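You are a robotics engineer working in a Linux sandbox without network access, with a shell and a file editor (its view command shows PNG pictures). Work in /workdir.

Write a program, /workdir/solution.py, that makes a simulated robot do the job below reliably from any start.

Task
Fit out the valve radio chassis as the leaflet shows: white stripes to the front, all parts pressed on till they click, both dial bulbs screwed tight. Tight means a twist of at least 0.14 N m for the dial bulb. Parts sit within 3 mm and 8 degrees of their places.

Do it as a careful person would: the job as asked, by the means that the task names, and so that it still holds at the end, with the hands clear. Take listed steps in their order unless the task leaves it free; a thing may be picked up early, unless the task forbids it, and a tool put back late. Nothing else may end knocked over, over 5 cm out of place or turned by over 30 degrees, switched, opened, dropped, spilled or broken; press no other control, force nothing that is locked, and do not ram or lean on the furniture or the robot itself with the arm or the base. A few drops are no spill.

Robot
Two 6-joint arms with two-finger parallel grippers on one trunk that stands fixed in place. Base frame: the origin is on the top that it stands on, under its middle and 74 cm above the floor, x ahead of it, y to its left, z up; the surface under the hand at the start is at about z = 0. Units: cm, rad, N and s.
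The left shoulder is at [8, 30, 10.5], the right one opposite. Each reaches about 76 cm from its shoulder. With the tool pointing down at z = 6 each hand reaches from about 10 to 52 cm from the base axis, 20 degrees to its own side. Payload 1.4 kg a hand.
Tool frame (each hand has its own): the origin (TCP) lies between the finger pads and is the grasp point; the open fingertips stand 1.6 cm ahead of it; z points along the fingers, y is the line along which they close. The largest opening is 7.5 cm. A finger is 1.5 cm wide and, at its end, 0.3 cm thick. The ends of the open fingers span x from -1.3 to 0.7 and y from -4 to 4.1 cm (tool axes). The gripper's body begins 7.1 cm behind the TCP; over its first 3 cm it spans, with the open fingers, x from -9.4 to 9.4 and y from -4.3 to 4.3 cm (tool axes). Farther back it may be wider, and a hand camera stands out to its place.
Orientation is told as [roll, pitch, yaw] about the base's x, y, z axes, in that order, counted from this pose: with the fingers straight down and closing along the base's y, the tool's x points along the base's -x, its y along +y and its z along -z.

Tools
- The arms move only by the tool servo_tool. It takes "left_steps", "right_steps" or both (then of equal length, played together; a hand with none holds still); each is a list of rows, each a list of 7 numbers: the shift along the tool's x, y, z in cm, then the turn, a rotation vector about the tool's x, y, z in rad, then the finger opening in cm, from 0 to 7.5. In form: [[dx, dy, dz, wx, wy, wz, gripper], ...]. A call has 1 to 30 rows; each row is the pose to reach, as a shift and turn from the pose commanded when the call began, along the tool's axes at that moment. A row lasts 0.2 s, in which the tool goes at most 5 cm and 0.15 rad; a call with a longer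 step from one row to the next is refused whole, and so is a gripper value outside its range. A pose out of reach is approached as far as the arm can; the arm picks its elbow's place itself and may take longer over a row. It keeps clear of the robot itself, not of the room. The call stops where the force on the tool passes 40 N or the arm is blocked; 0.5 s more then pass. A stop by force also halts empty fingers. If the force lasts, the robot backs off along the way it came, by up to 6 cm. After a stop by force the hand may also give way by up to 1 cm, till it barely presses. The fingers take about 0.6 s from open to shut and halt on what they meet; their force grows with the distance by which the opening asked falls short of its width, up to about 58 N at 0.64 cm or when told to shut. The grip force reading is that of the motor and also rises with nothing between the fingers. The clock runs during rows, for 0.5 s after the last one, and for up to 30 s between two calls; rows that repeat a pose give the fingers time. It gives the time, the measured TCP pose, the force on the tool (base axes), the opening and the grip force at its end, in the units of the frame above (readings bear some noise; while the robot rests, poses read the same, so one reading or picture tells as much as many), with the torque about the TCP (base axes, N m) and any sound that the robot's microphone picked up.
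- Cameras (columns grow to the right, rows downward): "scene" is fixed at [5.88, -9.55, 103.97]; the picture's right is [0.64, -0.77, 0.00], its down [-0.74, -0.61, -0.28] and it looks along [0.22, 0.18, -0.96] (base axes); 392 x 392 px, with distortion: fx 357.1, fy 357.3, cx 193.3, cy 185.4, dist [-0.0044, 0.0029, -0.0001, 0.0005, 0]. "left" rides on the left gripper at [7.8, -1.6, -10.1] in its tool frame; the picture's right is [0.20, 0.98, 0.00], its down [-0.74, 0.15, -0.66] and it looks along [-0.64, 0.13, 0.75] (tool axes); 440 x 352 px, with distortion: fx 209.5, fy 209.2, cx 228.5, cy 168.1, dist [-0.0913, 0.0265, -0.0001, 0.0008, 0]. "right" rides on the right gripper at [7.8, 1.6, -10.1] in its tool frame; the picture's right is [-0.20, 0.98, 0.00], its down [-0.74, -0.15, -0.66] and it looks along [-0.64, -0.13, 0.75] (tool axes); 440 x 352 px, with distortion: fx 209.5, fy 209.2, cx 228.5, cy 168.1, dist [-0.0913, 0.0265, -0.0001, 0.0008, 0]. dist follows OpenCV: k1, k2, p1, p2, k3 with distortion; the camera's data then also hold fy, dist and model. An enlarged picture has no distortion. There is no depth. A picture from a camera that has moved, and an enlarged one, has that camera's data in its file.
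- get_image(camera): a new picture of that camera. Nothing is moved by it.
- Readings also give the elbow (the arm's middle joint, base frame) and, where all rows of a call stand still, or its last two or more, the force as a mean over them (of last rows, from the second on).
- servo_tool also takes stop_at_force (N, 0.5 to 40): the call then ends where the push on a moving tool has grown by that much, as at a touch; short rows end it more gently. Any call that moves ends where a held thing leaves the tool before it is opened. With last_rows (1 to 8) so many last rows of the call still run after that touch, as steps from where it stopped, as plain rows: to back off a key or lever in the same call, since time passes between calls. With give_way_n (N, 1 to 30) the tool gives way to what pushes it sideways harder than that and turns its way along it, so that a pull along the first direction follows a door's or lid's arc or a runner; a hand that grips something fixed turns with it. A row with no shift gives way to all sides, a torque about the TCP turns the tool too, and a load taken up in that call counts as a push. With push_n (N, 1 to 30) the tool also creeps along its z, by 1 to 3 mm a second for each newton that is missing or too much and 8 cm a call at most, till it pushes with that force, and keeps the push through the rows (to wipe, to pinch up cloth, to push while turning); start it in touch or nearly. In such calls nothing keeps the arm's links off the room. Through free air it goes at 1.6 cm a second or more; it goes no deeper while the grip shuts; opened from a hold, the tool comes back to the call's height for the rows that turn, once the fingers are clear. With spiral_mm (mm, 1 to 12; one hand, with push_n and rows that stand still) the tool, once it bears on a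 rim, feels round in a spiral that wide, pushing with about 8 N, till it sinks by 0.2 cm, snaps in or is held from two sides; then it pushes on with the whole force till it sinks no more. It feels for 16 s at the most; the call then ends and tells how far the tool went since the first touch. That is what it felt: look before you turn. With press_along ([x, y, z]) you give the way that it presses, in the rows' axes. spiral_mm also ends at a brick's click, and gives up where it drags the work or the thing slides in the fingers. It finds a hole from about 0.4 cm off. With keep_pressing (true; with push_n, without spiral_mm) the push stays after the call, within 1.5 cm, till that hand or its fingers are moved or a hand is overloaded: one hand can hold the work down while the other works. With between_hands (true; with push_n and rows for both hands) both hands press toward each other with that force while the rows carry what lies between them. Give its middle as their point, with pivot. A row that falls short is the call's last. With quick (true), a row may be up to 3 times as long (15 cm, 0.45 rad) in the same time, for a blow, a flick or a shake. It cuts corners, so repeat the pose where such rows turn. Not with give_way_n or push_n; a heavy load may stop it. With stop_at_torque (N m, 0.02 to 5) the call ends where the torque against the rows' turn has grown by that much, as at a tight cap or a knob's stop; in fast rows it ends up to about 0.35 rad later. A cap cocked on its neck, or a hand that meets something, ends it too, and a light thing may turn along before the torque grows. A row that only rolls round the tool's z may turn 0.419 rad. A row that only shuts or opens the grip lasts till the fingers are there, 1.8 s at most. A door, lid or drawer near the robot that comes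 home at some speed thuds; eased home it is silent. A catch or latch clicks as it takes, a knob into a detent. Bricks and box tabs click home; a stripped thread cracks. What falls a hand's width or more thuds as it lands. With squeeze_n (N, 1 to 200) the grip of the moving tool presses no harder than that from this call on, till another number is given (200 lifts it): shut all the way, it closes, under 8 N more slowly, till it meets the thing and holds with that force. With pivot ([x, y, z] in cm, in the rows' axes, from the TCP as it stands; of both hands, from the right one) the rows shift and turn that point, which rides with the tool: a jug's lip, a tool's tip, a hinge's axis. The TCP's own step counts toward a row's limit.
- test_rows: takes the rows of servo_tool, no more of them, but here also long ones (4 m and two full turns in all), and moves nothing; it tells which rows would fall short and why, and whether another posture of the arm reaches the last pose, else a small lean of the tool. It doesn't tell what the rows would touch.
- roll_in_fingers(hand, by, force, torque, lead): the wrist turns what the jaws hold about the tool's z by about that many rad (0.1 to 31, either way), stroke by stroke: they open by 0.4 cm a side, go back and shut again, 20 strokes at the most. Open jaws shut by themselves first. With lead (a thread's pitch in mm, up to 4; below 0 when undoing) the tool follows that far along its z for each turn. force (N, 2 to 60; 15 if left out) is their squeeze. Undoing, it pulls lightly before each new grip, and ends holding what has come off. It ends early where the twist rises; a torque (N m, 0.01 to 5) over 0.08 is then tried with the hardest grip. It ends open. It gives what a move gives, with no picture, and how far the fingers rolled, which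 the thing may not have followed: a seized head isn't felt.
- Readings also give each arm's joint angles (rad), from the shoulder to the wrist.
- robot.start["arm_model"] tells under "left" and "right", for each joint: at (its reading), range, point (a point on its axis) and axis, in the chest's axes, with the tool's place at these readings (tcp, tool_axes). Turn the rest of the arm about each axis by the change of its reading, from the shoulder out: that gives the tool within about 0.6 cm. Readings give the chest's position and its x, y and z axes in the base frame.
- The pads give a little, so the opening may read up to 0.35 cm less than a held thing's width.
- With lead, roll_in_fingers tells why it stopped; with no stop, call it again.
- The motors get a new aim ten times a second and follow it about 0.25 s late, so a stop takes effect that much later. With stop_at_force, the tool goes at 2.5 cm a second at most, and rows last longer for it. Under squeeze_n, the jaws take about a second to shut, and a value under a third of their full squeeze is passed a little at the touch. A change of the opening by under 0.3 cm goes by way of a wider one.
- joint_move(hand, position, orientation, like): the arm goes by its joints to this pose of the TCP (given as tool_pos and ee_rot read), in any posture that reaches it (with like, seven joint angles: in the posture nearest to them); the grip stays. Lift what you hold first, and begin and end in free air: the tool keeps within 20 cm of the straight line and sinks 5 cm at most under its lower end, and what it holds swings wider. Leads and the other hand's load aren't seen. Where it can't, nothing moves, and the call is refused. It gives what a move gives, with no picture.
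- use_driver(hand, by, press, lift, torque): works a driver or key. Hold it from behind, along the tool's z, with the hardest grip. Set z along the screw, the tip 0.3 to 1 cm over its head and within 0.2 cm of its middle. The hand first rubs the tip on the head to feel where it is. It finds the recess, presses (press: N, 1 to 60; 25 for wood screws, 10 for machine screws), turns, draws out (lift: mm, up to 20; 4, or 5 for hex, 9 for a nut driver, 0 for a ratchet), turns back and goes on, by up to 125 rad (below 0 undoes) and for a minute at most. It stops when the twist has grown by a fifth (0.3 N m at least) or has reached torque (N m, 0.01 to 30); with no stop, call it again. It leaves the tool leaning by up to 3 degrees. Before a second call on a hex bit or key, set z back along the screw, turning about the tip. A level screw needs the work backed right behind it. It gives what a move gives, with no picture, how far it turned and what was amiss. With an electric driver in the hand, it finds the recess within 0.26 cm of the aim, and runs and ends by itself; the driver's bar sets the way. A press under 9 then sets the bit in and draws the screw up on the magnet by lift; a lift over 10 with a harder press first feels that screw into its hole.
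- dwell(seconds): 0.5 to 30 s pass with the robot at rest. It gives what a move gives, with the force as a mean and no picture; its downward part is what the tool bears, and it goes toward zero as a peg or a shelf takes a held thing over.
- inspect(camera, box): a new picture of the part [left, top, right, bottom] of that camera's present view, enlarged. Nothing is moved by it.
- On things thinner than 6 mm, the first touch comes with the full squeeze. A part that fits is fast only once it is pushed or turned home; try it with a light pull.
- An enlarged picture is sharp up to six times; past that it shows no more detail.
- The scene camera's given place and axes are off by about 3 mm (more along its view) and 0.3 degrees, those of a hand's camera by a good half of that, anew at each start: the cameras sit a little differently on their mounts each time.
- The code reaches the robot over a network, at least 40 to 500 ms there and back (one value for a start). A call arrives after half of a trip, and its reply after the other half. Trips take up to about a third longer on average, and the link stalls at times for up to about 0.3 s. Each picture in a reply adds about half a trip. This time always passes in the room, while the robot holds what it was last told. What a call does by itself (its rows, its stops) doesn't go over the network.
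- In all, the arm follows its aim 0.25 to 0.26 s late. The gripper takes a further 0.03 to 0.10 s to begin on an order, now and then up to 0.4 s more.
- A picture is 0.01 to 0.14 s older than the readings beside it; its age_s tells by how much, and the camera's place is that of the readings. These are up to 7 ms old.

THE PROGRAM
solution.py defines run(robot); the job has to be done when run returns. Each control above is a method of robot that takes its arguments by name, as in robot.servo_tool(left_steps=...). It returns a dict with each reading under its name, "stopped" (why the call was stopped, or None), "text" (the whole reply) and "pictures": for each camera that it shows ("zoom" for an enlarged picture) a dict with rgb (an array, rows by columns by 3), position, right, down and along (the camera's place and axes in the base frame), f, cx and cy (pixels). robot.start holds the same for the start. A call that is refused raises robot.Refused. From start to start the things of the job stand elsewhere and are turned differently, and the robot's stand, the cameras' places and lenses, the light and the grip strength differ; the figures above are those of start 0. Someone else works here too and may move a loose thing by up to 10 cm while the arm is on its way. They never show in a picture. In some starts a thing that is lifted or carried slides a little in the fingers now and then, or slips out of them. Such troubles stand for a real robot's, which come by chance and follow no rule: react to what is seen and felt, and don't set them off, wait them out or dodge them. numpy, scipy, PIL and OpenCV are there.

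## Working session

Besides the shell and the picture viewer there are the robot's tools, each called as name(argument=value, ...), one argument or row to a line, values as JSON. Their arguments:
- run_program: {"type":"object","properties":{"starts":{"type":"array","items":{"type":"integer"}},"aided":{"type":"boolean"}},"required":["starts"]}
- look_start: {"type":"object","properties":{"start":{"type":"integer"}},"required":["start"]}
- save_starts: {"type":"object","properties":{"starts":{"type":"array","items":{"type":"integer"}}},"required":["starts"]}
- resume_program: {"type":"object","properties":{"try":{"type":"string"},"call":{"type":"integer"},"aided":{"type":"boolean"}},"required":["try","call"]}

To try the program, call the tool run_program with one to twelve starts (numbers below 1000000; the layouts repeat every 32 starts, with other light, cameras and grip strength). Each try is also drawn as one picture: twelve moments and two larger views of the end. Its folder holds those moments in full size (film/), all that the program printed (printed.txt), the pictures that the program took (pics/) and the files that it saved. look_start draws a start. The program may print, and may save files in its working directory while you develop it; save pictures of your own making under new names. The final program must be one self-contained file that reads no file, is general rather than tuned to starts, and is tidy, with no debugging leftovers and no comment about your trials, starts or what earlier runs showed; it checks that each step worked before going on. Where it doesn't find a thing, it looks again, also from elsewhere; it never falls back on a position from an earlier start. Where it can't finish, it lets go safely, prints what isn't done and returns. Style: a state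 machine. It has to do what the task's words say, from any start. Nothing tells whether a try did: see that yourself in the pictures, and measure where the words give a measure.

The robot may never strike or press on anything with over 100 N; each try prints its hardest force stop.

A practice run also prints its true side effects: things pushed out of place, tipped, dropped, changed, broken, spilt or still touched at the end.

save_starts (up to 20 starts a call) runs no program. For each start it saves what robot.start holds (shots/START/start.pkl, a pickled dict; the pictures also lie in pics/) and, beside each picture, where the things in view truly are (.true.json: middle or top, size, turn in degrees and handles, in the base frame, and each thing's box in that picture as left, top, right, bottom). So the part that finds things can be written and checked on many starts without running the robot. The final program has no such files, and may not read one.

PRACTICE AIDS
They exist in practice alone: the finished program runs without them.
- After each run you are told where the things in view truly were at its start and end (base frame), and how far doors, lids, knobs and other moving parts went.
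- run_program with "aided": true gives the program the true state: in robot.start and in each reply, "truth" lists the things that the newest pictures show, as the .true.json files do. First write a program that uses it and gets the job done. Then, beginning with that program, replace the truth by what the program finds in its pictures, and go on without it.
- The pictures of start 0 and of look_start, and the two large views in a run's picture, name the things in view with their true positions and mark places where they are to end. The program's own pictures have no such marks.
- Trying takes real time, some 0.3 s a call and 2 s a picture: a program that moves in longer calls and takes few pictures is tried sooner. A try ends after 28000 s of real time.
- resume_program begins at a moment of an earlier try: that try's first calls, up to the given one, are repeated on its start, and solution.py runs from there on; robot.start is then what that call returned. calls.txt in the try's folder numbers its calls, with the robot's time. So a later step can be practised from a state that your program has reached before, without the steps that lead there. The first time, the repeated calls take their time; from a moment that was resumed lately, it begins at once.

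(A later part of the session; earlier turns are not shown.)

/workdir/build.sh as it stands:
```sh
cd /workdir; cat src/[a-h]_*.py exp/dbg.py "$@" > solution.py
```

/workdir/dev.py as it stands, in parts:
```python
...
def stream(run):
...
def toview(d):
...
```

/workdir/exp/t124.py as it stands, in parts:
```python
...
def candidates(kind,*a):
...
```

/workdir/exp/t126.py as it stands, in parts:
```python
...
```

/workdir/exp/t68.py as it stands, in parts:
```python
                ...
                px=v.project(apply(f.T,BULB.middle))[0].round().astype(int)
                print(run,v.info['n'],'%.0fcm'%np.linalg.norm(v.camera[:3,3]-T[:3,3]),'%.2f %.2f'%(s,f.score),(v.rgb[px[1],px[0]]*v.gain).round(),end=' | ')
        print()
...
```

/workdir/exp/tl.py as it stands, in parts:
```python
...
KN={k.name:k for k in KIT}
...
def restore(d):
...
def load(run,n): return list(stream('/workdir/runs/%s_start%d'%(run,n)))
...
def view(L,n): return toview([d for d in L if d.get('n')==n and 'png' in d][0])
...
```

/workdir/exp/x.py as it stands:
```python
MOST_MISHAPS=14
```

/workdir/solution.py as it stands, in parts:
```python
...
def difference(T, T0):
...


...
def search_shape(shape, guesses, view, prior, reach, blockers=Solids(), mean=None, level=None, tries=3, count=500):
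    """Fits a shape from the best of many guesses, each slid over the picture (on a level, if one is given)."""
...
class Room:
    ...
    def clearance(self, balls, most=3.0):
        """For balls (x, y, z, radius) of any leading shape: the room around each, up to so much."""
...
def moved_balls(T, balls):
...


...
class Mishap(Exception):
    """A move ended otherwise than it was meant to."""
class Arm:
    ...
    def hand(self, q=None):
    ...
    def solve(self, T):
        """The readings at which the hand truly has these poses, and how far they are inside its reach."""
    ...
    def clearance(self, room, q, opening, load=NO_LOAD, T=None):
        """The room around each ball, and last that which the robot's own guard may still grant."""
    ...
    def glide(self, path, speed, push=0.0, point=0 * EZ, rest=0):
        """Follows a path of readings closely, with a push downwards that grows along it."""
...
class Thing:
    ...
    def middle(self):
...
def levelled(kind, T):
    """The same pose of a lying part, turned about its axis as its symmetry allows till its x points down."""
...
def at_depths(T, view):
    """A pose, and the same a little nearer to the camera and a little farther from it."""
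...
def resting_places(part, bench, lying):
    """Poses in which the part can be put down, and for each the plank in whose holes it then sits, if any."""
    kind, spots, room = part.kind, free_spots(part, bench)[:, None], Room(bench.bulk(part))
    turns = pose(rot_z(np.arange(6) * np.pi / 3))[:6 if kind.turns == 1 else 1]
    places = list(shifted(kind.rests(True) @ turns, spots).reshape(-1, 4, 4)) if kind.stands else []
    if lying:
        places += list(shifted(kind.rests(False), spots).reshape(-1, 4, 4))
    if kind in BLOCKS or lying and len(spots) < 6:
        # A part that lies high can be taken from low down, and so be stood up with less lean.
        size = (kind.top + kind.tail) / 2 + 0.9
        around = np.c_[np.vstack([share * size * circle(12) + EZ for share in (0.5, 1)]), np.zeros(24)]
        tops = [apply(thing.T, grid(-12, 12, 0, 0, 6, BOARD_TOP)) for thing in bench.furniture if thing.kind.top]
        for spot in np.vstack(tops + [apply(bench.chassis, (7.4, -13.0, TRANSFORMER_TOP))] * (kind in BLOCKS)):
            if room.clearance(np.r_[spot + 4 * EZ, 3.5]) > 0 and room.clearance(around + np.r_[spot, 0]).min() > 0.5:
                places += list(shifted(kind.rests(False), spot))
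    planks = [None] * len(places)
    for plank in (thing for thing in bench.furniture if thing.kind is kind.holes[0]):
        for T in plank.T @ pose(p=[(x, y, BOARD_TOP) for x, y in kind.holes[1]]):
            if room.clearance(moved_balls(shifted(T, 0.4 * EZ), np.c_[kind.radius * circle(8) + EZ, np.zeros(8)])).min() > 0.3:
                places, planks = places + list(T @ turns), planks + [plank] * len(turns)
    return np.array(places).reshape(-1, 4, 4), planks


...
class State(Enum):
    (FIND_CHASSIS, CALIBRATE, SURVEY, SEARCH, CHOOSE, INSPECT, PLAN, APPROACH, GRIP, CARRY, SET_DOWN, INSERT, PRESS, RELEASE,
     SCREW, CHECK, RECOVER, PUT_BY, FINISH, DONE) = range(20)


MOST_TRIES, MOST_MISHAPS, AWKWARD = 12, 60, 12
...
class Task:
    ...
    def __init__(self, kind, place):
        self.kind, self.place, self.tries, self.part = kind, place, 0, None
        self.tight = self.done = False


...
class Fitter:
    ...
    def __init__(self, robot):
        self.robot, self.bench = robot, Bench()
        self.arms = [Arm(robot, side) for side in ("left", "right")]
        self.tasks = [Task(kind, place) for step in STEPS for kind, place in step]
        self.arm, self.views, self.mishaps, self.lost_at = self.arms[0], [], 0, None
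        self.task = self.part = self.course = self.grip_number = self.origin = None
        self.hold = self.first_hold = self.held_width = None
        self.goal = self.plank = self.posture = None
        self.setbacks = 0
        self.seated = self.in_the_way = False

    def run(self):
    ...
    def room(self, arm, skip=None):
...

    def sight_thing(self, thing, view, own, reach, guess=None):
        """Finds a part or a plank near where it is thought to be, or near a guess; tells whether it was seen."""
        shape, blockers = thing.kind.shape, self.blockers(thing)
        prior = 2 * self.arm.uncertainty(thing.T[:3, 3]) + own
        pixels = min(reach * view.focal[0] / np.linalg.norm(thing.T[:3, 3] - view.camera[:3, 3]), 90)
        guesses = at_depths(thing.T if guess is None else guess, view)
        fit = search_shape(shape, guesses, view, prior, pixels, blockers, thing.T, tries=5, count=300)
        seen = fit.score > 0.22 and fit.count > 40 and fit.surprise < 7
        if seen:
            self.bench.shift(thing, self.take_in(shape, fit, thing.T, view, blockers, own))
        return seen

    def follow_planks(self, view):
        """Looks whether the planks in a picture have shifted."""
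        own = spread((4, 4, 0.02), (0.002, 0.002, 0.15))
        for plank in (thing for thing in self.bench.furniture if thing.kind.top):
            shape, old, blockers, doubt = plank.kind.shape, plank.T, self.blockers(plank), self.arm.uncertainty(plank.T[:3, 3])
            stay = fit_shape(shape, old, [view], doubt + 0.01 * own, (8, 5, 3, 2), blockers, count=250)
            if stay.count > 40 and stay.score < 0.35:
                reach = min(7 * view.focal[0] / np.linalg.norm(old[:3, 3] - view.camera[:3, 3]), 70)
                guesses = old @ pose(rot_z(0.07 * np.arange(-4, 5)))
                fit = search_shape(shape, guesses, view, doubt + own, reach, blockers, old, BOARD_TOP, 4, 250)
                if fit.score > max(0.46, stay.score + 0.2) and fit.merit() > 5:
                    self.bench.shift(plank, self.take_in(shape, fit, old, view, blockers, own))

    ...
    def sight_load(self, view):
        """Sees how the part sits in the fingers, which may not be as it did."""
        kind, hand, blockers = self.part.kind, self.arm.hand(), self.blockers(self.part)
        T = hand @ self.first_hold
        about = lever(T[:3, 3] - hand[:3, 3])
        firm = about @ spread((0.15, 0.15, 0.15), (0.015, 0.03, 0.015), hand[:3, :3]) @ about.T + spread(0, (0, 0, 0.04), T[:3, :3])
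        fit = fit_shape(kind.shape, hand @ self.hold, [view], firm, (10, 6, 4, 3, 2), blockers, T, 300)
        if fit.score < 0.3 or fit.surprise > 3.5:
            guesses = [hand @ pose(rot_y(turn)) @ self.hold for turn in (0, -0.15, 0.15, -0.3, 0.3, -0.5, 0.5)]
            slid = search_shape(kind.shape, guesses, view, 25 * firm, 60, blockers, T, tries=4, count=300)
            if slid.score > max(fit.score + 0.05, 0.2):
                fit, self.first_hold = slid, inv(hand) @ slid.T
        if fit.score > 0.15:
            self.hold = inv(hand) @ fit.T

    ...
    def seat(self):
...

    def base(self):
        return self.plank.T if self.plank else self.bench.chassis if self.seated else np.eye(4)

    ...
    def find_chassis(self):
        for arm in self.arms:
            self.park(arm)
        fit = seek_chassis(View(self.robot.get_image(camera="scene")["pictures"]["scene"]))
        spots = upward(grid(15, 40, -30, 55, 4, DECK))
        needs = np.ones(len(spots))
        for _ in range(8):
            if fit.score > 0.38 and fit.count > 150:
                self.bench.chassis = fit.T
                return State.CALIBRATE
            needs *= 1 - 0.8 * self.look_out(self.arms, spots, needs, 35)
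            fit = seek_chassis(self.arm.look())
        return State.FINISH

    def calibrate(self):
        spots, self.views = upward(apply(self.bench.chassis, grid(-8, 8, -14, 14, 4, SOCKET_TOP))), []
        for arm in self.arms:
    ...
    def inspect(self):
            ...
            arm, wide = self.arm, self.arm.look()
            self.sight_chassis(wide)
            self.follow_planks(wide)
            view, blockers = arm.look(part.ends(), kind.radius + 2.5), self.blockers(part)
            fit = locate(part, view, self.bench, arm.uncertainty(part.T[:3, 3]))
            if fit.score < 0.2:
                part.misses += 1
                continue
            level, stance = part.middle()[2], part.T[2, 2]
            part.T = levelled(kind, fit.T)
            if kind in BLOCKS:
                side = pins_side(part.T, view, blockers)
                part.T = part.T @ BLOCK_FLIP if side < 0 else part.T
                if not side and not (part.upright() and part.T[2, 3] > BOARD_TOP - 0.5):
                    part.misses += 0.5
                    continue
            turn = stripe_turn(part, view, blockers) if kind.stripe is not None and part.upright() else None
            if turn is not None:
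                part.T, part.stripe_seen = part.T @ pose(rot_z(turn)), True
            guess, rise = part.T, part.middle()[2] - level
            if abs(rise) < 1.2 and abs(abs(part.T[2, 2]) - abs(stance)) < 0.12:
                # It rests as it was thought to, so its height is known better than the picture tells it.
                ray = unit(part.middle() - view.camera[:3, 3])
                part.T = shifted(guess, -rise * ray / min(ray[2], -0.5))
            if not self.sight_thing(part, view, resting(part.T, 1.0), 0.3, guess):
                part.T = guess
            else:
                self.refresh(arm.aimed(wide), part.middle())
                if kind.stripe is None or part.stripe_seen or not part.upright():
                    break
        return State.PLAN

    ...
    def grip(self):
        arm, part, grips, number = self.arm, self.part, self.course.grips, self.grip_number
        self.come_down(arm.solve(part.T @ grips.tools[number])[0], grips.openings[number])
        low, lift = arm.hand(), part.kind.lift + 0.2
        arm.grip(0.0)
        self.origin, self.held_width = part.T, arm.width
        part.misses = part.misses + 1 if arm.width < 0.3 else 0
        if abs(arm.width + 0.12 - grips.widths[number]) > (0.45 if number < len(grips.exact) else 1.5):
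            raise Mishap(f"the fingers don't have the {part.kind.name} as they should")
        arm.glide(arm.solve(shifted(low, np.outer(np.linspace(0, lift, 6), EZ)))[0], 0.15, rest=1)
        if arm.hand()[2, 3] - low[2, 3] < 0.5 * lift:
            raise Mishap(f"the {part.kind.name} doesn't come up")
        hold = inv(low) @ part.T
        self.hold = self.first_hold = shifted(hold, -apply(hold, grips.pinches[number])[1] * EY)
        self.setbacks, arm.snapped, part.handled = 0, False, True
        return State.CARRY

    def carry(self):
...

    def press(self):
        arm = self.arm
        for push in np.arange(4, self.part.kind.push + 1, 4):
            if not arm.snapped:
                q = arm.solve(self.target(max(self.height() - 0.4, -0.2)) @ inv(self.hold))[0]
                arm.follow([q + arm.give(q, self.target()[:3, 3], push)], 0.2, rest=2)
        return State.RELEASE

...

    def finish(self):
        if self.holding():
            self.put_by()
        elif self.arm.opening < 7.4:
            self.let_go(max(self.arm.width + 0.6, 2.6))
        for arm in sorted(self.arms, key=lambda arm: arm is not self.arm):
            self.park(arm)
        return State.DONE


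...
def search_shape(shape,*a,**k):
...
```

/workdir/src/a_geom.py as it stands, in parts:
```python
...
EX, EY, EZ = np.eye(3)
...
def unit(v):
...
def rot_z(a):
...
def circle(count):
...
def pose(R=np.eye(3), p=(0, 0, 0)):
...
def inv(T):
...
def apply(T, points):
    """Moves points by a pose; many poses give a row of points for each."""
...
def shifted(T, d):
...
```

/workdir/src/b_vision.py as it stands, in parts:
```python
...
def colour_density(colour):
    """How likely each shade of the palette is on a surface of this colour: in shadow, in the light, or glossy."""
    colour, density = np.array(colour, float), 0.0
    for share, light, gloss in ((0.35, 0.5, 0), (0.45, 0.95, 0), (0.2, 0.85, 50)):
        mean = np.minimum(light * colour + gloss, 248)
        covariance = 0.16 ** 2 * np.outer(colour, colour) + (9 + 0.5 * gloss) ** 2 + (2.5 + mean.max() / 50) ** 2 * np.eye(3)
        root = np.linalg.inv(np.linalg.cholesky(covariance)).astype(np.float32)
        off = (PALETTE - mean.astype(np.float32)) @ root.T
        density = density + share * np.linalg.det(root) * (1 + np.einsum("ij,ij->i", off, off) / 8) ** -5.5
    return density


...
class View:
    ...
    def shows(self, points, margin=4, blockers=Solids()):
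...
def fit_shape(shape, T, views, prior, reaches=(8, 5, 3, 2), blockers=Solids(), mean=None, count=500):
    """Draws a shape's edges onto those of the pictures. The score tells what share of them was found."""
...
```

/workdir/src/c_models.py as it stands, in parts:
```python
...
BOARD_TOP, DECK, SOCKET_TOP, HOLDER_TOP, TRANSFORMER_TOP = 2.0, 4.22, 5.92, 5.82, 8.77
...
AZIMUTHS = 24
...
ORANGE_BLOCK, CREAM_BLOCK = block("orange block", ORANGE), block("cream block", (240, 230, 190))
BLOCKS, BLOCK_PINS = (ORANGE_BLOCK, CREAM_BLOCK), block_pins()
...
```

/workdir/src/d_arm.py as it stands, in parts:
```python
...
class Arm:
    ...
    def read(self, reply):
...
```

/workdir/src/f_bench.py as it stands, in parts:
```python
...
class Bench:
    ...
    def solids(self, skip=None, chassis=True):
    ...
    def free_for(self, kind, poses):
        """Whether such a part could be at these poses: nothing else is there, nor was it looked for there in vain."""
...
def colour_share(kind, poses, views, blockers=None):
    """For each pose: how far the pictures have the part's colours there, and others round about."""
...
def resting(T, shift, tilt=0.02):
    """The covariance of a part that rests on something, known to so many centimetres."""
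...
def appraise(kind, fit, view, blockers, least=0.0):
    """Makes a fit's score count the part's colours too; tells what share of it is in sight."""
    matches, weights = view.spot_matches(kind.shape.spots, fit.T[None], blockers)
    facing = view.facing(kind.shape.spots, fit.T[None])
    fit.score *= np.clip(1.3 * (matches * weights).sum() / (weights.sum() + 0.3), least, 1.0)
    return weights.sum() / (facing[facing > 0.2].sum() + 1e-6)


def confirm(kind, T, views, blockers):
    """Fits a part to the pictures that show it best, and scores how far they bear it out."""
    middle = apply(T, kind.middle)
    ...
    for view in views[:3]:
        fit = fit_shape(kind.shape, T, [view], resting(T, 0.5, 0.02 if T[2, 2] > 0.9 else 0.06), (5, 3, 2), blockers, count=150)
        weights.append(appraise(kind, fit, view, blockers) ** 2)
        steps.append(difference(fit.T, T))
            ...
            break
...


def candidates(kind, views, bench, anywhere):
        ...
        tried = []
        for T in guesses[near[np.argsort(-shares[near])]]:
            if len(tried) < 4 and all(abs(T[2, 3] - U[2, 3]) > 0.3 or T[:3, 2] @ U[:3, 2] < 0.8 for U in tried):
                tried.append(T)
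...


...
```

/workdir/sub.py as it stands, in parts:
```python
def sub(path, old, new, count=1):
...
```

```bash
cd /workdir && cat > tmp/e114.py <<'EOF'
from sub import *
sub('b', "in shadow, in the light, or glossy.", "in shadow, in the light, glossy or glaring.")
sub('b', "((0.35, 0.5, 0), (0.45, 0.95, 0), (0.2, 0.85, 50)):", "((0.35, 0.5, 0), (0.42, 0.95, 0), (0.15, 0.85, 45), (0.08, 1.0, 55)):")
sub('f', """        weights.append(appraise(kind, fit, view, blockers) ** 2)""", """        weights.append(appraise(kind, fit, view, blockers, 0.35 * (kind is CREAM_BLOCK)) ** 2)""")
EOF
PYTHONPATH=. python tmp/e114.py; python exp/t126.py; (timeout 570 python exp/t124.py 0 > tmp/o1.txt 2>&1 &) ; timeout 540 python exp/t124.py 1 > tmp/o2.txt 2>&1; sleep 10; sort tmp/o1.txt tmp/o2.txt | cut -c1-170
```

```text
dial bulb 136 [0.08 0.55 0.64 0.73]
brown knob 146 [0.02 0.85 0.91 0.94]
black knob 70 [0.23 0.76 0.79 0.82]
orange block 155 [0.   0.33 0.68 0.85]
cream block 176 [0.08 0.34 0.53 0.66]
capacitor 266 [0.72 0.81 0.9  0.94]
purple coil 75 [0.66 0.8  0.89 0.94]
yellow coil 86 [0.08 0.62 0.75 0.92]
green coil 92 [0.56 0.74 0.87 0.93]
black valve 94 [0.63 0.65 0.69 0.75]
clear valve 68 [0.   0.01 0.13 0.31]
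screening can 186 [0.57 0.69 0.79 0.86]
gold valve 82 [0.59 0.67 0.72 0.81]
red valve 150 [0.78 0.85 0.88 0.9 ]
top 80 41 like 0.57 r/g [1.05 1.12 1.14] b/g [0.72 0.75 0.79]
top 120 80 like 0.61 r/g [1.02 1.1  1.12] b/g [0.74 0.76 0.81]
top 160 142 like 0.77 r/g [1.03 1.09 1.11] b/g [0.77 0.79 0.83]
top 200 195 like 0.78 r/g [0.98 1.07 1.1 ] b/g [0.79 0.81 1.  ]
top 235 382 like 0.67 r/g [0.96 1.   1.05] b/g [0.82 0.95 1.01]
side 0 43 like 0.41 r/g [1.02 1.08 1.22] b/g [0.64 0.71 0.77]
side 80 119 like 0.49 r/g [1.02 1.11 1.24] b/g [0.67 0.73 0.77]
side 120 78 like 0.53 r/g [1.02 1.1  1.2 ] b/g [0.69 0.75 0.78]
025_start19 missing [] wrong [] cream [[0.23, 0.02, 0.03, 0.06, 0.03], [0.23, 0.02, 0.03, 0.06, 0.03]]
025_start23 missing ['cream block'] wrong [] cream [[0.02, 0.02, 0.15, 0.03, 0.01], [0.02, 0.02, 0.02, 0.03, 0.01]]
025_start24 missing ['brown knob', 'cream block', 'purple coil'] wrong [] cream [[0.03, 0.03, 0.03, 0.02, 0.03], [0.03, 0.03, 0.12, 0.03, 0.02]]
025_start27 missing ['cream block'] wrong [] cream [[0.03, 0.03, 0.0, 0.08, 0.02], [0.03, 0.03, 0.0, 0.08, 0.02]]
025_start28 missing [] wrong [] cream [[0.04, 0.23, 0.05, 0.07, 0.08], [0.03, 0.05, 0.23, 0.05, 0.14]]
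025_start31 missing [] wrong [] cream [[0.41]]
026_start22 missing ['brown knob'] wrong [] cream [[0.47]]
026_start26 missing ['yellow coil'] wrong ['black knob', 'brown knob', 'screening can', 'green coil'] cream [[0.48]]
026_start28 missing [] wrong [] cream [[0.3, 0.04, 0.16, 0.03, 0.03], [0.3, 0.15, 0.04, 0.04, 0.06]]
026_start30 missing [] wrong [] cream [[0.23, 0.06, 0.04, 0.05, 0.05], [0.23, 0.04, 0.05, 0.05, 0.02]]
026_start33 missing [] wrong [] cream [[0.44]]
026_start34 missing [] wrong [] cream [[0.18, 0.04, 0.02, 0.03, 0.03], [0.18, 0.04, 0.02, 0.03, 0.03]]
026_start35 missing ['cream block'] wrong [] cream [[0.13, 0.04, 0.02, 0.05, 0.05], [0.13, 0.04, 0.02, 0.05, 0.05]]
026_start36 missing ['cream block', 'purple coil'] wrong [] cream [[0.12, 0.08, 0.08, 0.06, 0.03], [0.12, 0.1, 0.02, 0.04, 0.03]]
026_start37 missing [] wrong [] cream [[0.42]]
026_start38 missing [] wrong [] cream [[0.22, 0.03, 0.07, 0.1, 0.04], [0.05, 0.22, 0.06, 0.04, 0.03]]
026_start39 missing [] wrong [] cream [[0.56]]
029_start26 missing ['yellow coil'] wrong ['green coil'] cream [[0.48]]
029_start36 missing ['brown knob'] wrong [] cream [[0.35]]
029_start41 missing ['orange block'] wrong [] cream [[0.0, 0.29, 0.02, 0.08, 0.05], [0.0, 0.29, 0.02, 0.05, 0.02]]
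029_start42 missing [] wrong [] cream [[0.02, 0.03, 0.1, 0.02, 0.01], [0.16, 0.02, 0.03, 0.02, 0.01]]
029_start44 missing ['screening can'] wrong [] cream [[0.3], [0.3]]
029_start45 missing [] wrong [] cream [[0.4]]
029_start48 missing [] wrong [] cream [[0.28, 0.07, 0.08, 0.11, 0.05], [0.28, 0.07, 0.11, 0.05, 0.04]]
029_start50 missing [] wrong [] cream [[0.38]]
029_start66 missing [] wrong [] cream [[0.2, 0.02, 0.04, 0.02, 0.07], [0.04, 0.2, 0.02, 0.07, 0.04]]
032_start36 missing [] wrong [] cream [[0.2, 0.13, 0.02, 0.03, 0.06], [0.2, 0.05, 0.1, 0.06, 0.03]]
032_start50 missing [] wrong [] cream [[0.34]]
032_start51 missing [] wrong [] cream [[0.33], [0.17, 0.03, 0.02, 0.01, 0.02]]
032_start52 missing [] wrong [] cream [[0.03, 0.04, 0.03, 0.3], [0.3]]
032_start53 missing [] wrong [] cream [[0.48]]
032_start54 missing [] wrong [] cream [[0.48]]
032_start58 missing [] wrong ['black knob', 'brown knob', 'green coil', 'yellow coil'] cream [[0.39]]
032_start59 missing [] wrong [] cream [[0.21, 0.08, 0.02, 0.02, 0.11], [0.21, 0.02, 0.14, 0.02, 0.02]]
```

```bash
cd /workdir && cat > exp/t127.py <<'EOF'
"""single-view search rate: t127.py half kindname"""
exec(open('/workdir/exp/tl.py').read())
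runs=sorted(p for r in('025','026','029','032') for p in glob.glob('runs/%s_*'%r) if os.path.exists(p+'/log.pk'))
kind=KN[sys.argv[2]]; hit=tot=false=0
for p in runs[int(sys.argv[1])::2]:
    V=[]; sn=None; T=None
    for d in stream('/workdir/'+p):
        if d['name']=='snap': sn=d
        if 'png' in d:
            if sn is not None and np.any(d['dist']): V.append((d,sn))
            if d['name']=='approach' and any(k==kind.name for k,_ in d['fits']): T=[U for k,U in d['fits'] if k==kind.name][0]; break
    if T is None: continue
    m=apply(T,kind.middle); out=[]
    for d,sn in V[::-1]:
        b=restore(sn); b.parts=[t for t in b.parts if t.kind is not kind]; v=toview(d)
        if len(out)<5 and np.linalg.norm(v.camera[:3,3]-m)<34 and v.shows(m[None],20,b.solids())[0]:
            F=candidates(kind,[v],b,True); near=[np.linalg.norm(apply(f.T,kind.middle)-m)<2.5 for f in F]
            a,c=max([0]+[f.score for f,k in zip(F,near) if k]),max([0]+[f.score for f,k in zip(F,near) if not k])
            out.append('%d:%.2f'%(d['n'],a)+('/%.2f'%c if c>.2 else '')); tot+=1; hit+=a>max(.2,c); false+=c>max(.2,a)
    print(p[5:],'z%.1f'%m[2],*out,flush=True)
print('total',tot,'hit',hit,'false',false)
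EOF
(timeout 570 python exp/t127.py 0 "cream block" > tmp/o1.txt 2>&1 &) ; timeout 540 python exp/t127.py 1 "cream block" > tmp/o2.txt 2>&1; sleep 10; sort tmp/o1.txt tmp/o2.txt | cut -c1-170
```

```text
025_start19 z0.9 74:0.17
025_start23 z2.8 92:0.11 91:0.28 72:0.11 34:0.09 28:0.10
025_start24 z0.9 70:0.38 65:0.43 42:0.48
025_start27 z0.9 55:0.26 48:0.31
025_start28 z0.8 65:0.41 32:0.11
025_start31 z0.8 67:0.47
026_start22 z0.8 56:0.47
026_start26 z0.8 61:0.46 20:0.23
026_start28 z0.8 56:0.34 32:0.09
026_start30 z0.7 61:0.28 41:0.18
026_start33 z0.9 56:0.55
026_start34 z0.7 59:0.34
026_start35 z1.2 67:0.30 56:0.46 47:0.25
026_start36 z0.9 56:0.45 26:0.28
026_start37 z0.8 68:0.52 58:0.42
026_start38 z1.0 64:0.10 55:0.24
026_start39 z0.9 57:0.57
029_start26 z0.8 65:0.25 27:0.19 20:0.43
029_start36 z0.8 56:0.39 26:0.09
029_start41 z0.9 61:0.41 51:0.15/0.29 42:0.10 26:0.18 20:0.18
029_start42 z0.5 58:0.54
029_start44 z0.8 70:0.40 37:0.25
029_start45 z0.9 65:0.41 52:0.40 50:0.41
029_start48 z0.8 62:0.26 25:0.28
029_start50 z0.9 103:0.20 90:0.24 74:0.29
029_start66 z0.8 67:0.08 44:0.08
032_start36 z0.7 56:0.36
032_start50 z0.6 56:0.30
032_start51 z0.9 61:0.46
032_start52 z0.7 56:0.36 51:0.23
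032_start53 z0.8 57:0.47 52:0.00
032_start54 z0.8 56:0.51
032_start58 z0.9 69:0.23 43:0.36 38:0.43 21:0.15
032_start59 z0.8 52:0.23
total 33 hit 26 false 0
total 36 hit 23 false 1
```

```bash
cd /workdir && cat > tmp/e115.py <<'EOF'
from sub import *
sub('f', "for T in guesses[near[np.argsort(-shares[near])]]:\n            if len(tried) < 4 and",
 "for T in guesses[near[np.argsort(-shares[near] - (near < len(places)))]]:\n            if len(tried) < 5 and")
EOF
PYTHONPATH=. python tmp/e115.py; cat > exp/t128.py <<'EOF'
exec(open('/workdir/exp/tl.py').read())
L=load('025',23); kind=CREAM_BLOCK; ims=[]
for n in (92,91,72,34,28):
    v=view(L,n); k=L.index(v.info) if 0 else [i for i,d in enumerate(L) if d is v.info][0]; b=restore([d for d in L[:k] if d['name']=='snap'][-1]); b.parts=[t for t in b.parts if t.kind is not kind]
    T=b.furniture[2].T@pose(p=(0,-3.5,BOARD_TOP)); bl=b.solids()
    f=fit_shape(kind.shape,T,[v],resting(T,.5,.02),(5,3,2),bl,count=150); s=f.score; appraise(kind,f,v,bl)
    print(n,T[:3,3].round(1),b.free_for(kind,T[None]),'%.2f %.2f'%(s,f.score),colour_share(kind,T[None],[v],bl).round(2),[(round(float(f.score),2),f.T[:3,3].round(1).tolist()) for f in candidates(kind,[v],b,True)][:3])
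EOF
python exp/t128.py
```

```text
92 [ 34.8 -17.4   2. ] [ True] 0.41 0.17 [0.21] [(0.11, [34.7, -17.4, 2.0]), (0.0, [34.8, -10.4, 2.0])]
91 [ 34.8 -17.4   2. ] [ True] 0.65 0.37 [0.43] [(0.28, [35.1, -17.4, 2.0]), (0.03, [35.0, -10.3, 2.0])]
72 [ 34.8 -17.4   2. ] [ True] 0.43 0.11 [0.18] [(0.02, [4.6, -23.3, 0.8]), (0.11, [34.0, -17.1, 2.8]), (0.0, [-8.9, -20.8, 0.8])]
34 [ 35.2 -17.3   2. ] [ True] 0.41 0.11 [0.24] [(0.06, [59.7, 48.5, 0.8]), (0.24, [62.7, 47.7, 0.9]), (0.09, [34.9, -17.4, 2.0])]
28 [ 35.  -17.3   2. ] [ True] 0.47 0.10 [0.15] [(0.04, [22.5, 0.8, 9.5]), (0.03, [22.3, 6.6, 9.6]), (0.06, [22.8, -3.4, 9.6])]
```

```bash
cd /workdir && cat > tmp/e116.py <<'EOF'
from sub import *
sub('f', "appraise(kind, fit, view, blockers, 0.35 * (kind is CREAM_BLOCK))", "appraise(kind, fit, view, blockers)")
sub('f', """    fit.score *= np.clip(1.3 * (matches * weights).sum() / (weights.sum() + 0.3), least, 1.0)
""", """    # A block's sides take on the colour of what it stands on, so its upper face may speak for it.
    upper = weights * (kind.shape.spots[:, 3:6] @ fit.T[2, :3] > 0.7) * (kind in BLOCKS)
    fit.score *= np.clip(1.3 * max((matches * w).sum() / (w.sum() + 0.3) for w in (weights, upper)), least, 1.0)
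""")
EOF
PYTHONPATH=. python tmp/e116.py; (timeout 570 python exp/t127.py 0 "cream block" > tmp/o1.txt 2>&1 &) ; timeout 540 python exp/t127.py 1 "cream block" > tmp/o2.txt 2>&1; sleep 10; sort tmp/o1.txt tmp/o2.txt | grep "total\|/\|start23\|start66\|start41" | cut -c1-170
```

```text
025_start23 z2.8 92:0.24 91:0.35 72:0.17 34:0.21/0.24 28:0.20
029_start36 z0.8 56:0.39/0.21 26:0.09
029_start41 z0.9 61:0.43 51:0.16/0.30 42:0.11 26:0.20 20:0.18
029_start66 z0.8 67:0.10 44:0.08
total 33 hit 26 false 0
total 36 hit 24 false 2
```

```bash
cd /workdir && (timeout 570 python exp/t124.py 0 > tmp/o1.txt 2>&1 &) ; timeout 560 python exp/t124.py 1 > tmp/o2.txt 2>&1; sleep 10; sort tmp/o1.txt tmp/o2.txt | grep -v "missing \[\] wrong \[\]" | cut -c1-170; cat tmp/o1.txt tmp/o2.txt | wc -l;  ./lg 032 46 1380 1960 | grep -v "best\|grip (\|load\|align\|lower\|down \|lifted\|stripe\|sight_thing" | sed -n '1,36p;95,125p' | cut -c1-130
```

```text
025_start23 missing ['cream block'] wrong [] cream [[0.03, 0.02, 0.15, 0.03, 0.01], [0.03, 0.02, 0.03, 0.03, 0.01]]
025_start24 missing ['brown knob', 'cream block', 'purple coil'] wrong [] cream [[0.03, 0.03, 0.03, 0.03, 0.03], [0.03, 0.03, 0.12, 0.03, 0.03]]
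025_start27 missing ['cream block'] wrong [] cream [[0.03, 0.03, 0.01, 0.08, 0.03], [0.03, 0.03, 0.01, 0.08, 0.03]]
026_start22 missing ['brown knob'] wrong [] cream [[0.47]]
026_start26 missing ['yellow coil'] wrong ['black knob', 'brown knob', 'screening can', 'green coil'] cream [[0.48]]
026_start35 missing ['cream block'] wrong [] cream [[0.14, 0.04, 0.02, 0.05, 0.05], [0.14, 0.04, 0.02, 0.05, 0.05]]
026_start36 missing ['cream block', 'purple coil'] wrong [] cream [[0.12, 0.08, 0.08, 0.07, 0.03], [0.12, 0.12, 0.02, 0.05, 0.03]]
029_start26 missing ['yellow coil'] wrong ['green coil'] cream [[0.48]]
029_start36 missing ['brown knob'] wrong [] cream [[0.35]]
029_start41 missing ['orange block'] wrong [] cream [[0.0, 0.3, 0.02, 0.08, 0.05], [0.0, 0.3, 0.02, 0.05, 0.02]]
029_start44 missing ['screening can'] wrong [] cream [[0.3], [0.3]]
032_start58 missing [] wrong ['black knob', 'brown knob', 'green coil', 'yellow coil'] cream [[0.39]]
34
CHECK t1384 c828 v120
INSPECT t1384 c828 v120 black valve
 thing black valve True [36.37 72.25 1.98] [-23.73 0.32]
 thing black valve True [36.09 71.83 1.98] [-24.06 1.5 ]
 thing black valve True [36.37 71.89 1.95] [-19.89 0.54]
 thing black valve True [36.7 72.07 1.81] [-34.93 0.31]
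 thing black valve True [36.31 72.27 1.98] [-33.69 0.23]
 thing black valve True [36.61 72.33 2.05] [-34.59 0.66]
 plan black valve cost 3.88 stops 63 276
APPROACH t1419 c852 v132
 thing black valve True [36.46 72.1 1.86] [-33.26 1.34]
 pick left 150 of 1200 z [0.28 0.44 -0.85]
GRIP t1426 c856 v133
CARRY t1440 c867 v133
 goal False rack [30.2 72.61 2. ] [-3.58 0.02] q [1.03 0.56 1.13 0.85 -0.21 -0.44]
INSERT t1446 c869 v133
 thing rack True [29.65 68.91 -0. ] [-3.65 0.02]
 thing rack True [29.8 68.81 0. ] [-3.84 0.03]
SET_DOWN t1462 c882 v135
RELEASE t1466 c884 v135
INSPECT t1473 c889 v135 black valve
 thing black valve True [30. 71.92 1.9 ] [-11.44 0.76]
 thing black valve True [29.47 72.95 1.92] [-7.13 0.16]
 thing black valve True [29.65 72.63 1.91] [11.26 0.66]
 thing black valve True [30.07 72.5 1.85] [8.29 0.86]
 thing black valve True [30.8 72.61 1.81] [5.23 1.84]
 thing black valve True [30.42 71.79 1.79] [5.28 0.62]
 plan black valve cost 3.40 stops 77 279
APPROACH t1514 c914 v147
 thing black valve True [30.38 71.91 1.8 ] [4.2 0.69]
 pick left 98 of 1200 z [0.27 0.19 -0.94]
GRIP t1520 c917 v148
CARRY t1533 c926 v148
 goal False rack [23.45 65.42 2. ] [-4.17 0.04] q [1.17 0.28 1.36 0.81 0.28 0.69]
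INSERT t1540 c929 v148
 thing rack True [30.25 68.9 -0. ] [-3.85 0.03]
 plan screening can cost 0.91 direct 196 173
APPROACH t1768 c1094 v174
 thing screening can True [16.9 73.07 2.07] [-2.36 0.8 ]
 pick left 56 of 1200 z [-0.09 0.17 -0.98]
GRIP t1772 c1097 v175
CARRY t1786 c1108 v175
 goal True None [26.25 45.57 4.22] [-59.93 0. ] q [0.71 -0.05 1.61 1.3 -0.03 -0.36]
INSERT t1790 c1110 v175
PRESS t1816 c1133 v178
 ! 1817.5 ['heard: snap']
 pressed True off [-0.08 -0.02 0.04 0.14 0.04 0.08] F [0.62 -0.37 6.29] w 4.31
RELEASE t1818 c1134 v178
 DONE screening can
CHECK t1824 c1139 v178
INSPECT t1824 c1139 v178 screening can
 thing screening can True [42.73 71.48 2. ] [-3.15 0.36]
 plan screening can cost 1.55 direct 76 111
APPROACH t1828 c1143 v180
 thing screening can True [42.76 71.41 1.99] [-4.05 0.3 ]
 pick left 147 of 1200 z [0.37 0.33 -0.87]
GRIP t1834 c1146 v181
CARRY t1847 c1156 v181
 goal True None [26.24 56.77 4.22] [-29.93 0. ] q [1.04 0.01 1.59 1.04 0.37 0.69]
INSERT t1850 c1158 v181
PRESS t1873 c1177 v184
 ! 1875.0 ['heard: snap']
 pressed True off [-0.19 -0.02 -0.05 0.01 0.41 0.32] F [-0.09 -0.5 4.46] w 4.30
RELEASE t1875 c1178 v184
 DONE screening can
CHECK t1882 c1183 v184
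INSPECT t1882 c1183 v184 gold valve
```

```bash
cd /workdir && grep -n "found\|missing\|plank moved\|stripe" runs/032_start46/out.txt | cut -c1-110 | head -70
```

```text
28:    found leaflet [51.33 41.63  0.  ] [1.15 0.01]
29:    found leaflet [ 51.88 -17.87   0.  ] [0.32 0.01]
30:    found board [33.77 17.5   0.  ] [-0.24  0.01]
31:    found rack [29.99 68.95 -0.  ] [-3.29  0.01]
32:    found tray [27.35  0.8  -0.  ] [0.9 0. ]
33:    found speaker basket [42.87  0.61  0.  ] [-0.24  0.  ]
34:    found clear valve [29.56 65.45  2.04] [-3.16  0.05]
35:    found orange block [40.79 45.53  0.82] [-22.12  89.82]
36:    found red valve [23.73 72.82  1.96] [-7.29  0.15]
37:    found brown knob [32.22 13.61  2.03] [0.08 0.04]
38:    found dial bulb [27.07 13.93  1.99] [-0.22  0.02]
39:    found black valve [36.53 71.99  1.97] [-0.68  0.24]
40:    found capacitor [53.75 72.65  1.46] [139.22  90.17]
41:    found screening can [42.87 71.5   1.99] [-3.55  0.19]
42:    found gold valve [30.12 72.4   1.96] [-11.45   0.36]
43:    found black knob [39.56 14.09  1.99] [1.21 0.04]
44:    found red valve [23.24 65.78  1.97] [-0.22  0.16]
45:    found dial bulb [27.18 21.11  2.  ] [-0.34  0.02]
46:    found brown knob [19.37 19.26  2.01] [-0.19  0.07]
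47:    found capacitor [ 5.75 51.56  1.42] [-55.08  89.65]
48:    found screening can [17.45 73.28  2.03] [-3.21  0.13]
49:    found green coil [44.57 35.46  1.5 ] [0.11 0.2 ]
50:    found screening can [17.   66.12  2.02] [-3.21  0.05]
51:    found cream block [40.4   8.23  0.75] [-24.51  89.6 ]
52:    found purple coil [58.08 14.61  1.52] [-0.2   0.12]
53:    found yellow coil [51.39  7.1   1.47] [0.96 0.14]
55:    missing []
64:    plank moved board [-0.84 -0.39 -0.   -0.    0.01  0.28]
513:    plank moved board [-0.96  0.24  0.    0.   -0.02 -0.47]
748:    stripe 4.345869837465881 view 105
788:    stripe 2.9845130209103035 view 110
834:    stripe 4.50294947014537 view 117
874:    stripe None view 122
881:    stripe None view 124
888:    stripe None view 126
894:    stripe None view 128
900:    stripe None view 130
907:    stripe None view 132
949:    stripe None view 137
955:    stripe None view 139
962:    stripe None view 141
968:    stripe None view 143
974:    stripe None view 145
981:    stripe None view 147
1022:    stripe None view 152
1029:    stripe 0.0 view 154
1068:    stripe None view 159
1079:    stripe None view 161
1088:    stripe 0.5235987755982988 view 163
1272:    missing []
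```

View /workdir/runs/032_start46/film.png

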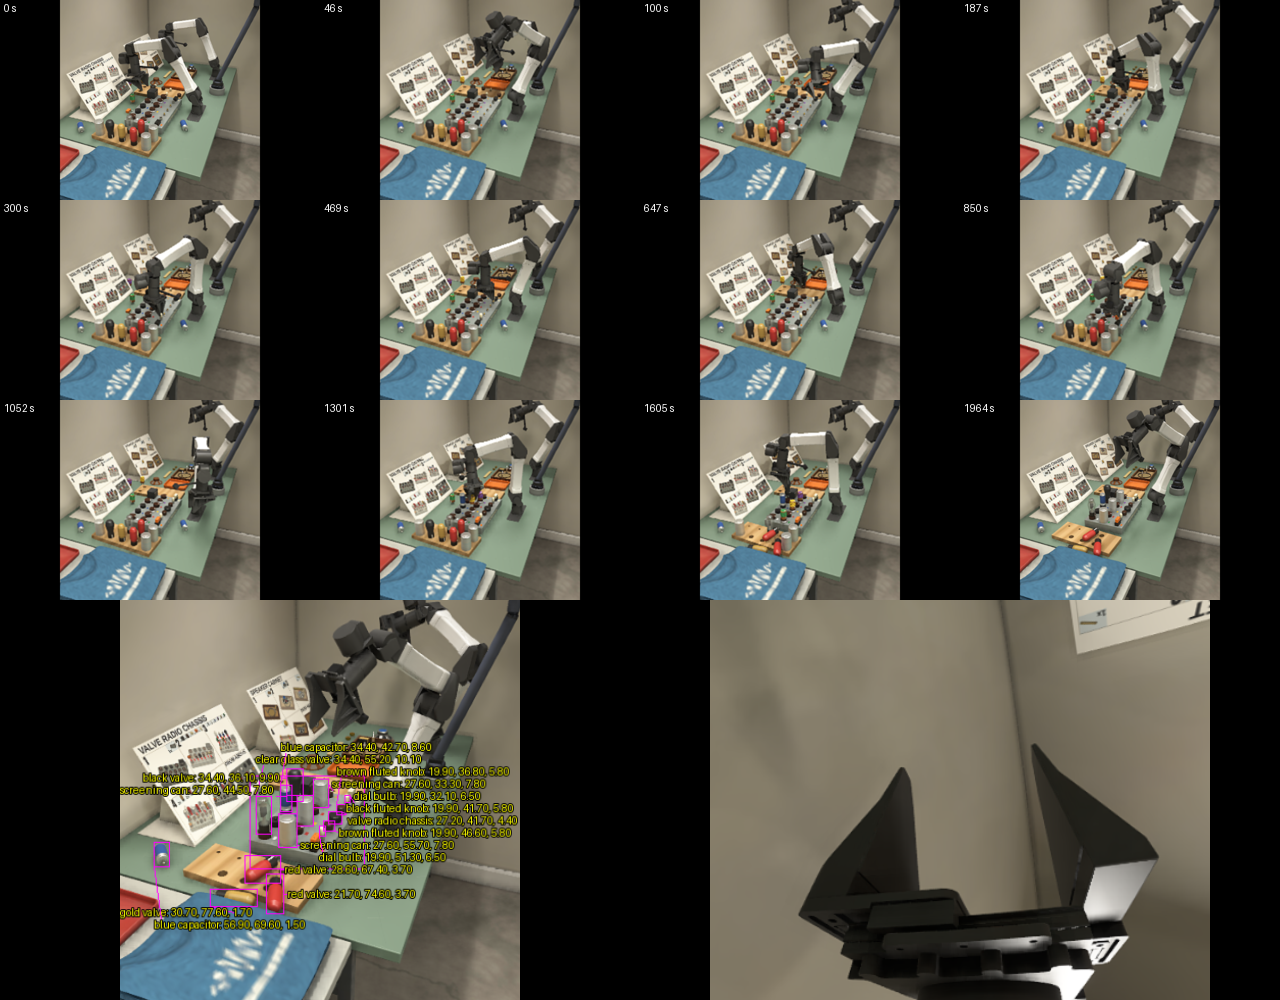

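```bash
cd /workdir && cat > tmp/e117.py <<'EOF'
from sub import *
sub('g', """            if room.clearance(moved_balls(shifted(T, 0.4 * EZ), np.c_[kind.radius * circle(8) + EZ, np.zeros(8)])).min() > 0.3:
""", """            if room.clearance(moved_balls(T, footprint)).min() > 0.3:
""")
sub('g', """    planks = [None] * len(places)
""", """    planks = [None] * len(places)
    footprint = np.c_[np.vstack([share * kind.radius * circle(8) + 1.4 * EZ for share in (0.3, 1)]), np.zeros(16)]
""")
sub('g', "around = np.c_[np.vstack([share * size * circle(12) + EZ for share in (0.5, 1)]), np.zeros(24)]",
         "around = np.c_[np.vstack([share * size * circle(12) + EZ for share in (0, 0.5, 1)]), np.zeros(36)]")
sub('h', """        self.kind, self.place, self.tries, self.part = kind, place, 0, None
""", """        self.kind, self.place, self.tries, self.presses, self.part = kind, place, 0, 0, None
""")
sub('h', """        arm.glide(arm.solve(shifted(low, np.outer(np.linspace(0, lift, 6), EZ)))[0], 0.15, rest=1)
        if arm.hand()[2, 3] - low[2, 3] < 0.5 * lift:
            raise Mishap(f"the {part.kind.name} doesn't come up")
        hold = inv(low) @ part.T
        self.hold = self.first_hold = shifted(hold, -apply(hold, grips.pinches[number])[1] * EY)
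        self.setbacks, arm.snapped, part.handled = 0, False, True
        return State.CARRY
""", """        # A part that went in without a click is pressed once more before it is drawn out again.
        once_more = self.task.presses % 2 and not self.in_the_way and self.entered()
        if once_more:
            turn = difference(part.T, self.seat())[5]
            self.seated, self.plank, self.goal = True, None, pose(rot_z(turn), self.task.place)
        else:
            arm.glide(arm.solve(shifted(low, np.outer(np.linspace(0, lift, 6), EZ)))[0], 0.15, rest=1)
            if arm.hand()[2, 3] - low[2, 3] < 0.45:
                raise Mishap(f"the {part.kind.name} doesn't come up")
        hold = inv(low) @ part.T
        self.hold = self.first_hold = shifted(hold, -apply(hold, grips.pinches[number])[1] * EY)
        self.setbacks, arm.snapped, part.handled = 0, False, True
        return State.PRESS if once_more else State.CARRY
""")
sub('h', '''    def base(self):
''', '''    def entered(self):
        """Whether the part stands in its seat the right way round, home or not."""
        kind, off = self.part.kind, difference(self.part.T, self.seat())
        askew = abs(np.sin(off[5] * kind.turns / 2)) > 0.1 and kind.turns < AZIMUTHS
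        return np.hypot(*off[:2]) < 0.4 and np.hypot(*off[3:5]) < 0.15 and off[2] < kind.entry - 0.3 and not askew

    def base(self):
''')
sub('h', """    def press(self):
        arm = self.arm
""", """    def press(self):
        arm = self.arm
        self.task.presses += 1
""")
sub('h', "def sight_thing(self, thing, view, own, reach, guess=None):", "def sight_thing(self, thing, view, own, reach, guess=None, least=0.0):")
sub('h', "seen = fit.score > 0.22 and fit.count > 40 and fit.surprise < 7", "seen = fit.score > max(least, 0.22) and fit.count > 40 and fit.surprise < 7")
sub('h', """            guess, rise = part.T, part.middle()[2] - level
            if abs(rise) < 1.2 and abs(abs(part.T[2, 2]) - abs(stance)) < 0.12:
                # It rests as it was thought to, so its height is known better than the picture tells it.
                ray = unit(part.middle() - view.camera[:3, 3])
                part.T = shifted(guess, -rise * ray / min(ray[2], -0.5))
            if not self.sight_thing(part, view, resting(part.T, 1.0), 0.3, guess):
                part.T = guess
            else:
""", """            if self.sight_resting(view, former, fit.score):
""")
sub('h', """            level, stance = part.middle()[2], part.T[2, 2]
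            part.T = levelled(kind, fit.T)
""", """            former, part.T = part.T, levelled(kind, fit.T)
""")
sub('h', '''    def follow_planks(self, view):
''', '''    def sight_resting(self, view, former, score):
        """Settles the pose of a part just found with such a score. It keeps its former height if the picture bears that out."""
        part, found = self.part, self.part.T
        rise, ray = part.middle()[2] - apply(former, part.kind.middle)[2], unit(part.middle() - view.camera[:3, 3])
        if abs(rise) < 1.2 and abs(abs(found[2, 2]) - abs(former[2, 2])) < 0.12:
            part.T = shifted(found, -rise * ray / min(ray[2], -0.5))
            if self.sight_thing(part, view, resting(part.T, 1.0), 0.3, found, 0.88 * score):
                return True
            part.T = found
        return self.sight_thing(part, view, resting(found, 1.0), 0.3)

    def follow_planks(self, view):
''')
sub('h', """            slid = search_shape(kind.shape, guesses, view, 25 * firm, 60, blockers, T, tries=4, count=300)
""", """            guesses += list(at_depths(guesses[0], view)[1:])
            slid = search_shape(kind.shape, guesses, view, 25 * firm, 60, blockers, T, tries=6, count=300)
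""")
sub('h', """        else:
            return State.FINISH
        if self.mishaps >= MOST_MISHAPS:
""", """        else:
            return State.REVIEW
        if self.mishaps >= MOST_MISHAPS:
""")
sub('h', "SCREW, CHECK, RECOVER, PUT_BY, FINISH, DONE) = range(20)", "SCREW, CHECK, RECOVER, PUT_BY, REVIEW, FINISH, DONE) = range(21)")
sub('h', "        self.seated = self.in_the_way = False\n", "        self.seated = self.in_the_way = self.reviewed = False\n")
sub('h', '''    def finish(self):
''', '''    def review(self):
        """Gives what is left undone another go, now that the bench is emptier."""
        if self.reviewed:
            return State.FINISH
        self.reviewed, self.task = True, None
        for task in self.tasks:
            task.tries = MOST_TRIES // 2
        return State.CHOOSE

    def finish(self):
''')
EOF
PYTHONPATH=. python tmp/e117.py; sh build.sh exp/x.py; python lint.py solution.py | head -3; grep -n "def difference" -A4 src/a_geom.py; grep -n "def capacitor" -A18 src/c_models.py; grep -n "entry" src/c_models.py; cat exp/t112.py | cut -c1-240
```

```text
undefined set()
unknown attrs set()
unused ['__add__', '__getattr__', 'approach', 'calibrate', 'carry', 'check', 'choose', 'find_chassis', 'finish', 'insert', 'plan', 'press', 'recover', 'release', 'review', 'screw', 'set_down', 'survey']
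203:def capacitor(name, colour):
204-    s = Shape()
205-    s.lathe(0, 0, [(1.39, 0, None, True), (1.39, 0.47, None, None), (1.5, 0.52, METAL, True), (1.5, 1.4, colour, True),
206-                   (1.5, 6.0, METAL, True), (1.5, 6.65, None, False), (1.35, 6.8, None, True)])
207-    add_pins(s, [(0, 0)], 0.4, 1.5)
208-    s.band(1.5, [1.9, 3.7, 5.5], colour)
209-    s.band(1.5, [0.9], METAL)
210-    s.band(0.4, [-0.8], METAL)
211-    s.lid(0.8, 6.8, WHITE)
212-    kind = Kind(name, s, colour, 3.7, [(0.4, 0), (1.5, 6.8)], 1.5, [4.2, 5.4], [0, 0.5])
213-    kind.stands, kind.holes = False, (RACK, CAPACITOR_HOLES)
214-    return kind
215-
216-
217-def can(name):
218-    s = Shape()
219-    s.lathe(0, 0, [(2.2, 0, None, False), (2.2, 7.0, None, True), (2.02, 7.2, None, True)])
220-    s.lid(0.7, 7.2, WHITE)
221-    s.lid(1.8, 7.2, WHITE)
139:    Going to its seat, it is among other things from `rise` above it, has to be well aligned from `entry` above it,
147:        self.entry, self.rise, self.lift, self.push = tail, tail, max(tail + 0.4, 1.3), 24
224:    kind.entry, kind.rise, kind.push = 0.9, 6.3, 12
234:    kind.entry, kind.rise, kind.push = 1.05, 1.05, 12
248:    kind.stands, kind.holes, kind.entry = False, (BOARD, BULB_HOLES), 0.72
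exec(open('/workdir/exp/tl.py').read())
np.set_printoptions(precision=2,suppress=True,linewidth=200)
L=load('029',46); b=snap(L,725); p=min([p for p in b.parts if p.kind.name=='capacitor'],key=lambda p:np.linalg.norm(p.middle()[:2]-(56,70))); p.T=levelled(p.kind,p.T)
a,o=arms; room=Room(b.bulk(p)+o.bulk(o.parking)); own=Room(placed(p.kind.bulk,p.T)); rng=np.random.default_rng(0)
def tools(X,fam):
    tilt,skew,cant,side,back,play,u,v=X.T; n=len(X)
    if fam=='body': c=np.c_[0*u,0*u,3.4+2.7*u]; across=EY; w=3.0
    if fam=='pin': c=np.c_[0*u,0*u,-0.9+0.3*u]; across=EY; w=0.8
    if fam=='end': c=np.c_[-0.95*np.cos(u),0.95*np.sin(u),3.4+0*u]; across=EZ; w=6.8
    across=np.outer(np.sign(v),across)
    R=np.stack([np.cross(across,EX),across,np.tile(EX,(n,1))],-1)@rot(np.outer(cant,EX))@rot_z(skew)@rot_y(tilt)
    return p.T@pose(R,c)@pose(p=np.c_[0*u,side,-back]),np.minimum(w+play,7.45)
def val(X,fam):
    T,w=tools(X,fam); q,m=a.solve(T); m=np.minimum(m,a.solve(shifted(T,1.9*EZ))[1])
    g=a.clearance(room,q,w,T=T)-SLACK; go=own.clearance(moved_balls(T,fingers_at(w))).min(-1)-.12
    return np.min([g.min(1),go,3*(m-.025)],0),q,m,g,go,T
for fam,sk,ca in():
    hi=np.array([1.2,sk,ca,.3,1.35,2,1,1]); lo=-hi; lo[4:6]=.3,.5
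    X=rng.uniform(lo,hi,(20000,8))
    for it in range(8):
        v=val(X,fam)[0]; X=X[np.argsort(-v)[:40]]; B=X; X=np.clip(np.vstack([X]+[X+rng.normal(0,.1*.8**it,X.shape)*(hi-lo) for _ in range(60)]),lo,hi)
    v,q,m,g,go,T=val(B,fam); print(fam,sk,ca,'%.2f'%v[0],B[0],'q',q[0],'m %.2f own %.2f'%(m[0],go[0]),NAMES[np.argmin(g[0])],'z',T[0,:3,2])
print()
for ca,ur in((.6,1.),(.7,1.),(.7,.75)):
    hi=np.array([1.0,.45,ca,.3,1.35,2,ur,1]); lo=-hi; lo[4:6]=.3,.5
    X=rng.uniform(lo,hi,(100000,8)); r=[val(x,'body') for x in np.split(X,10)]


    m=np.concatenate([x[2] for x in r]); g=np.concatenate([x[3].min(1) for x in r]); go=np.concatenate([x[4] for x in r])
    ok=(m>.025)&(go>0); print(ca,ur,[(t,(ok&(g>t)).sum()) for t in(-.25,-.1,0,.05)]); k=ok&(g>-.25); print(X[k].mean(0),X[k].std(0))
```

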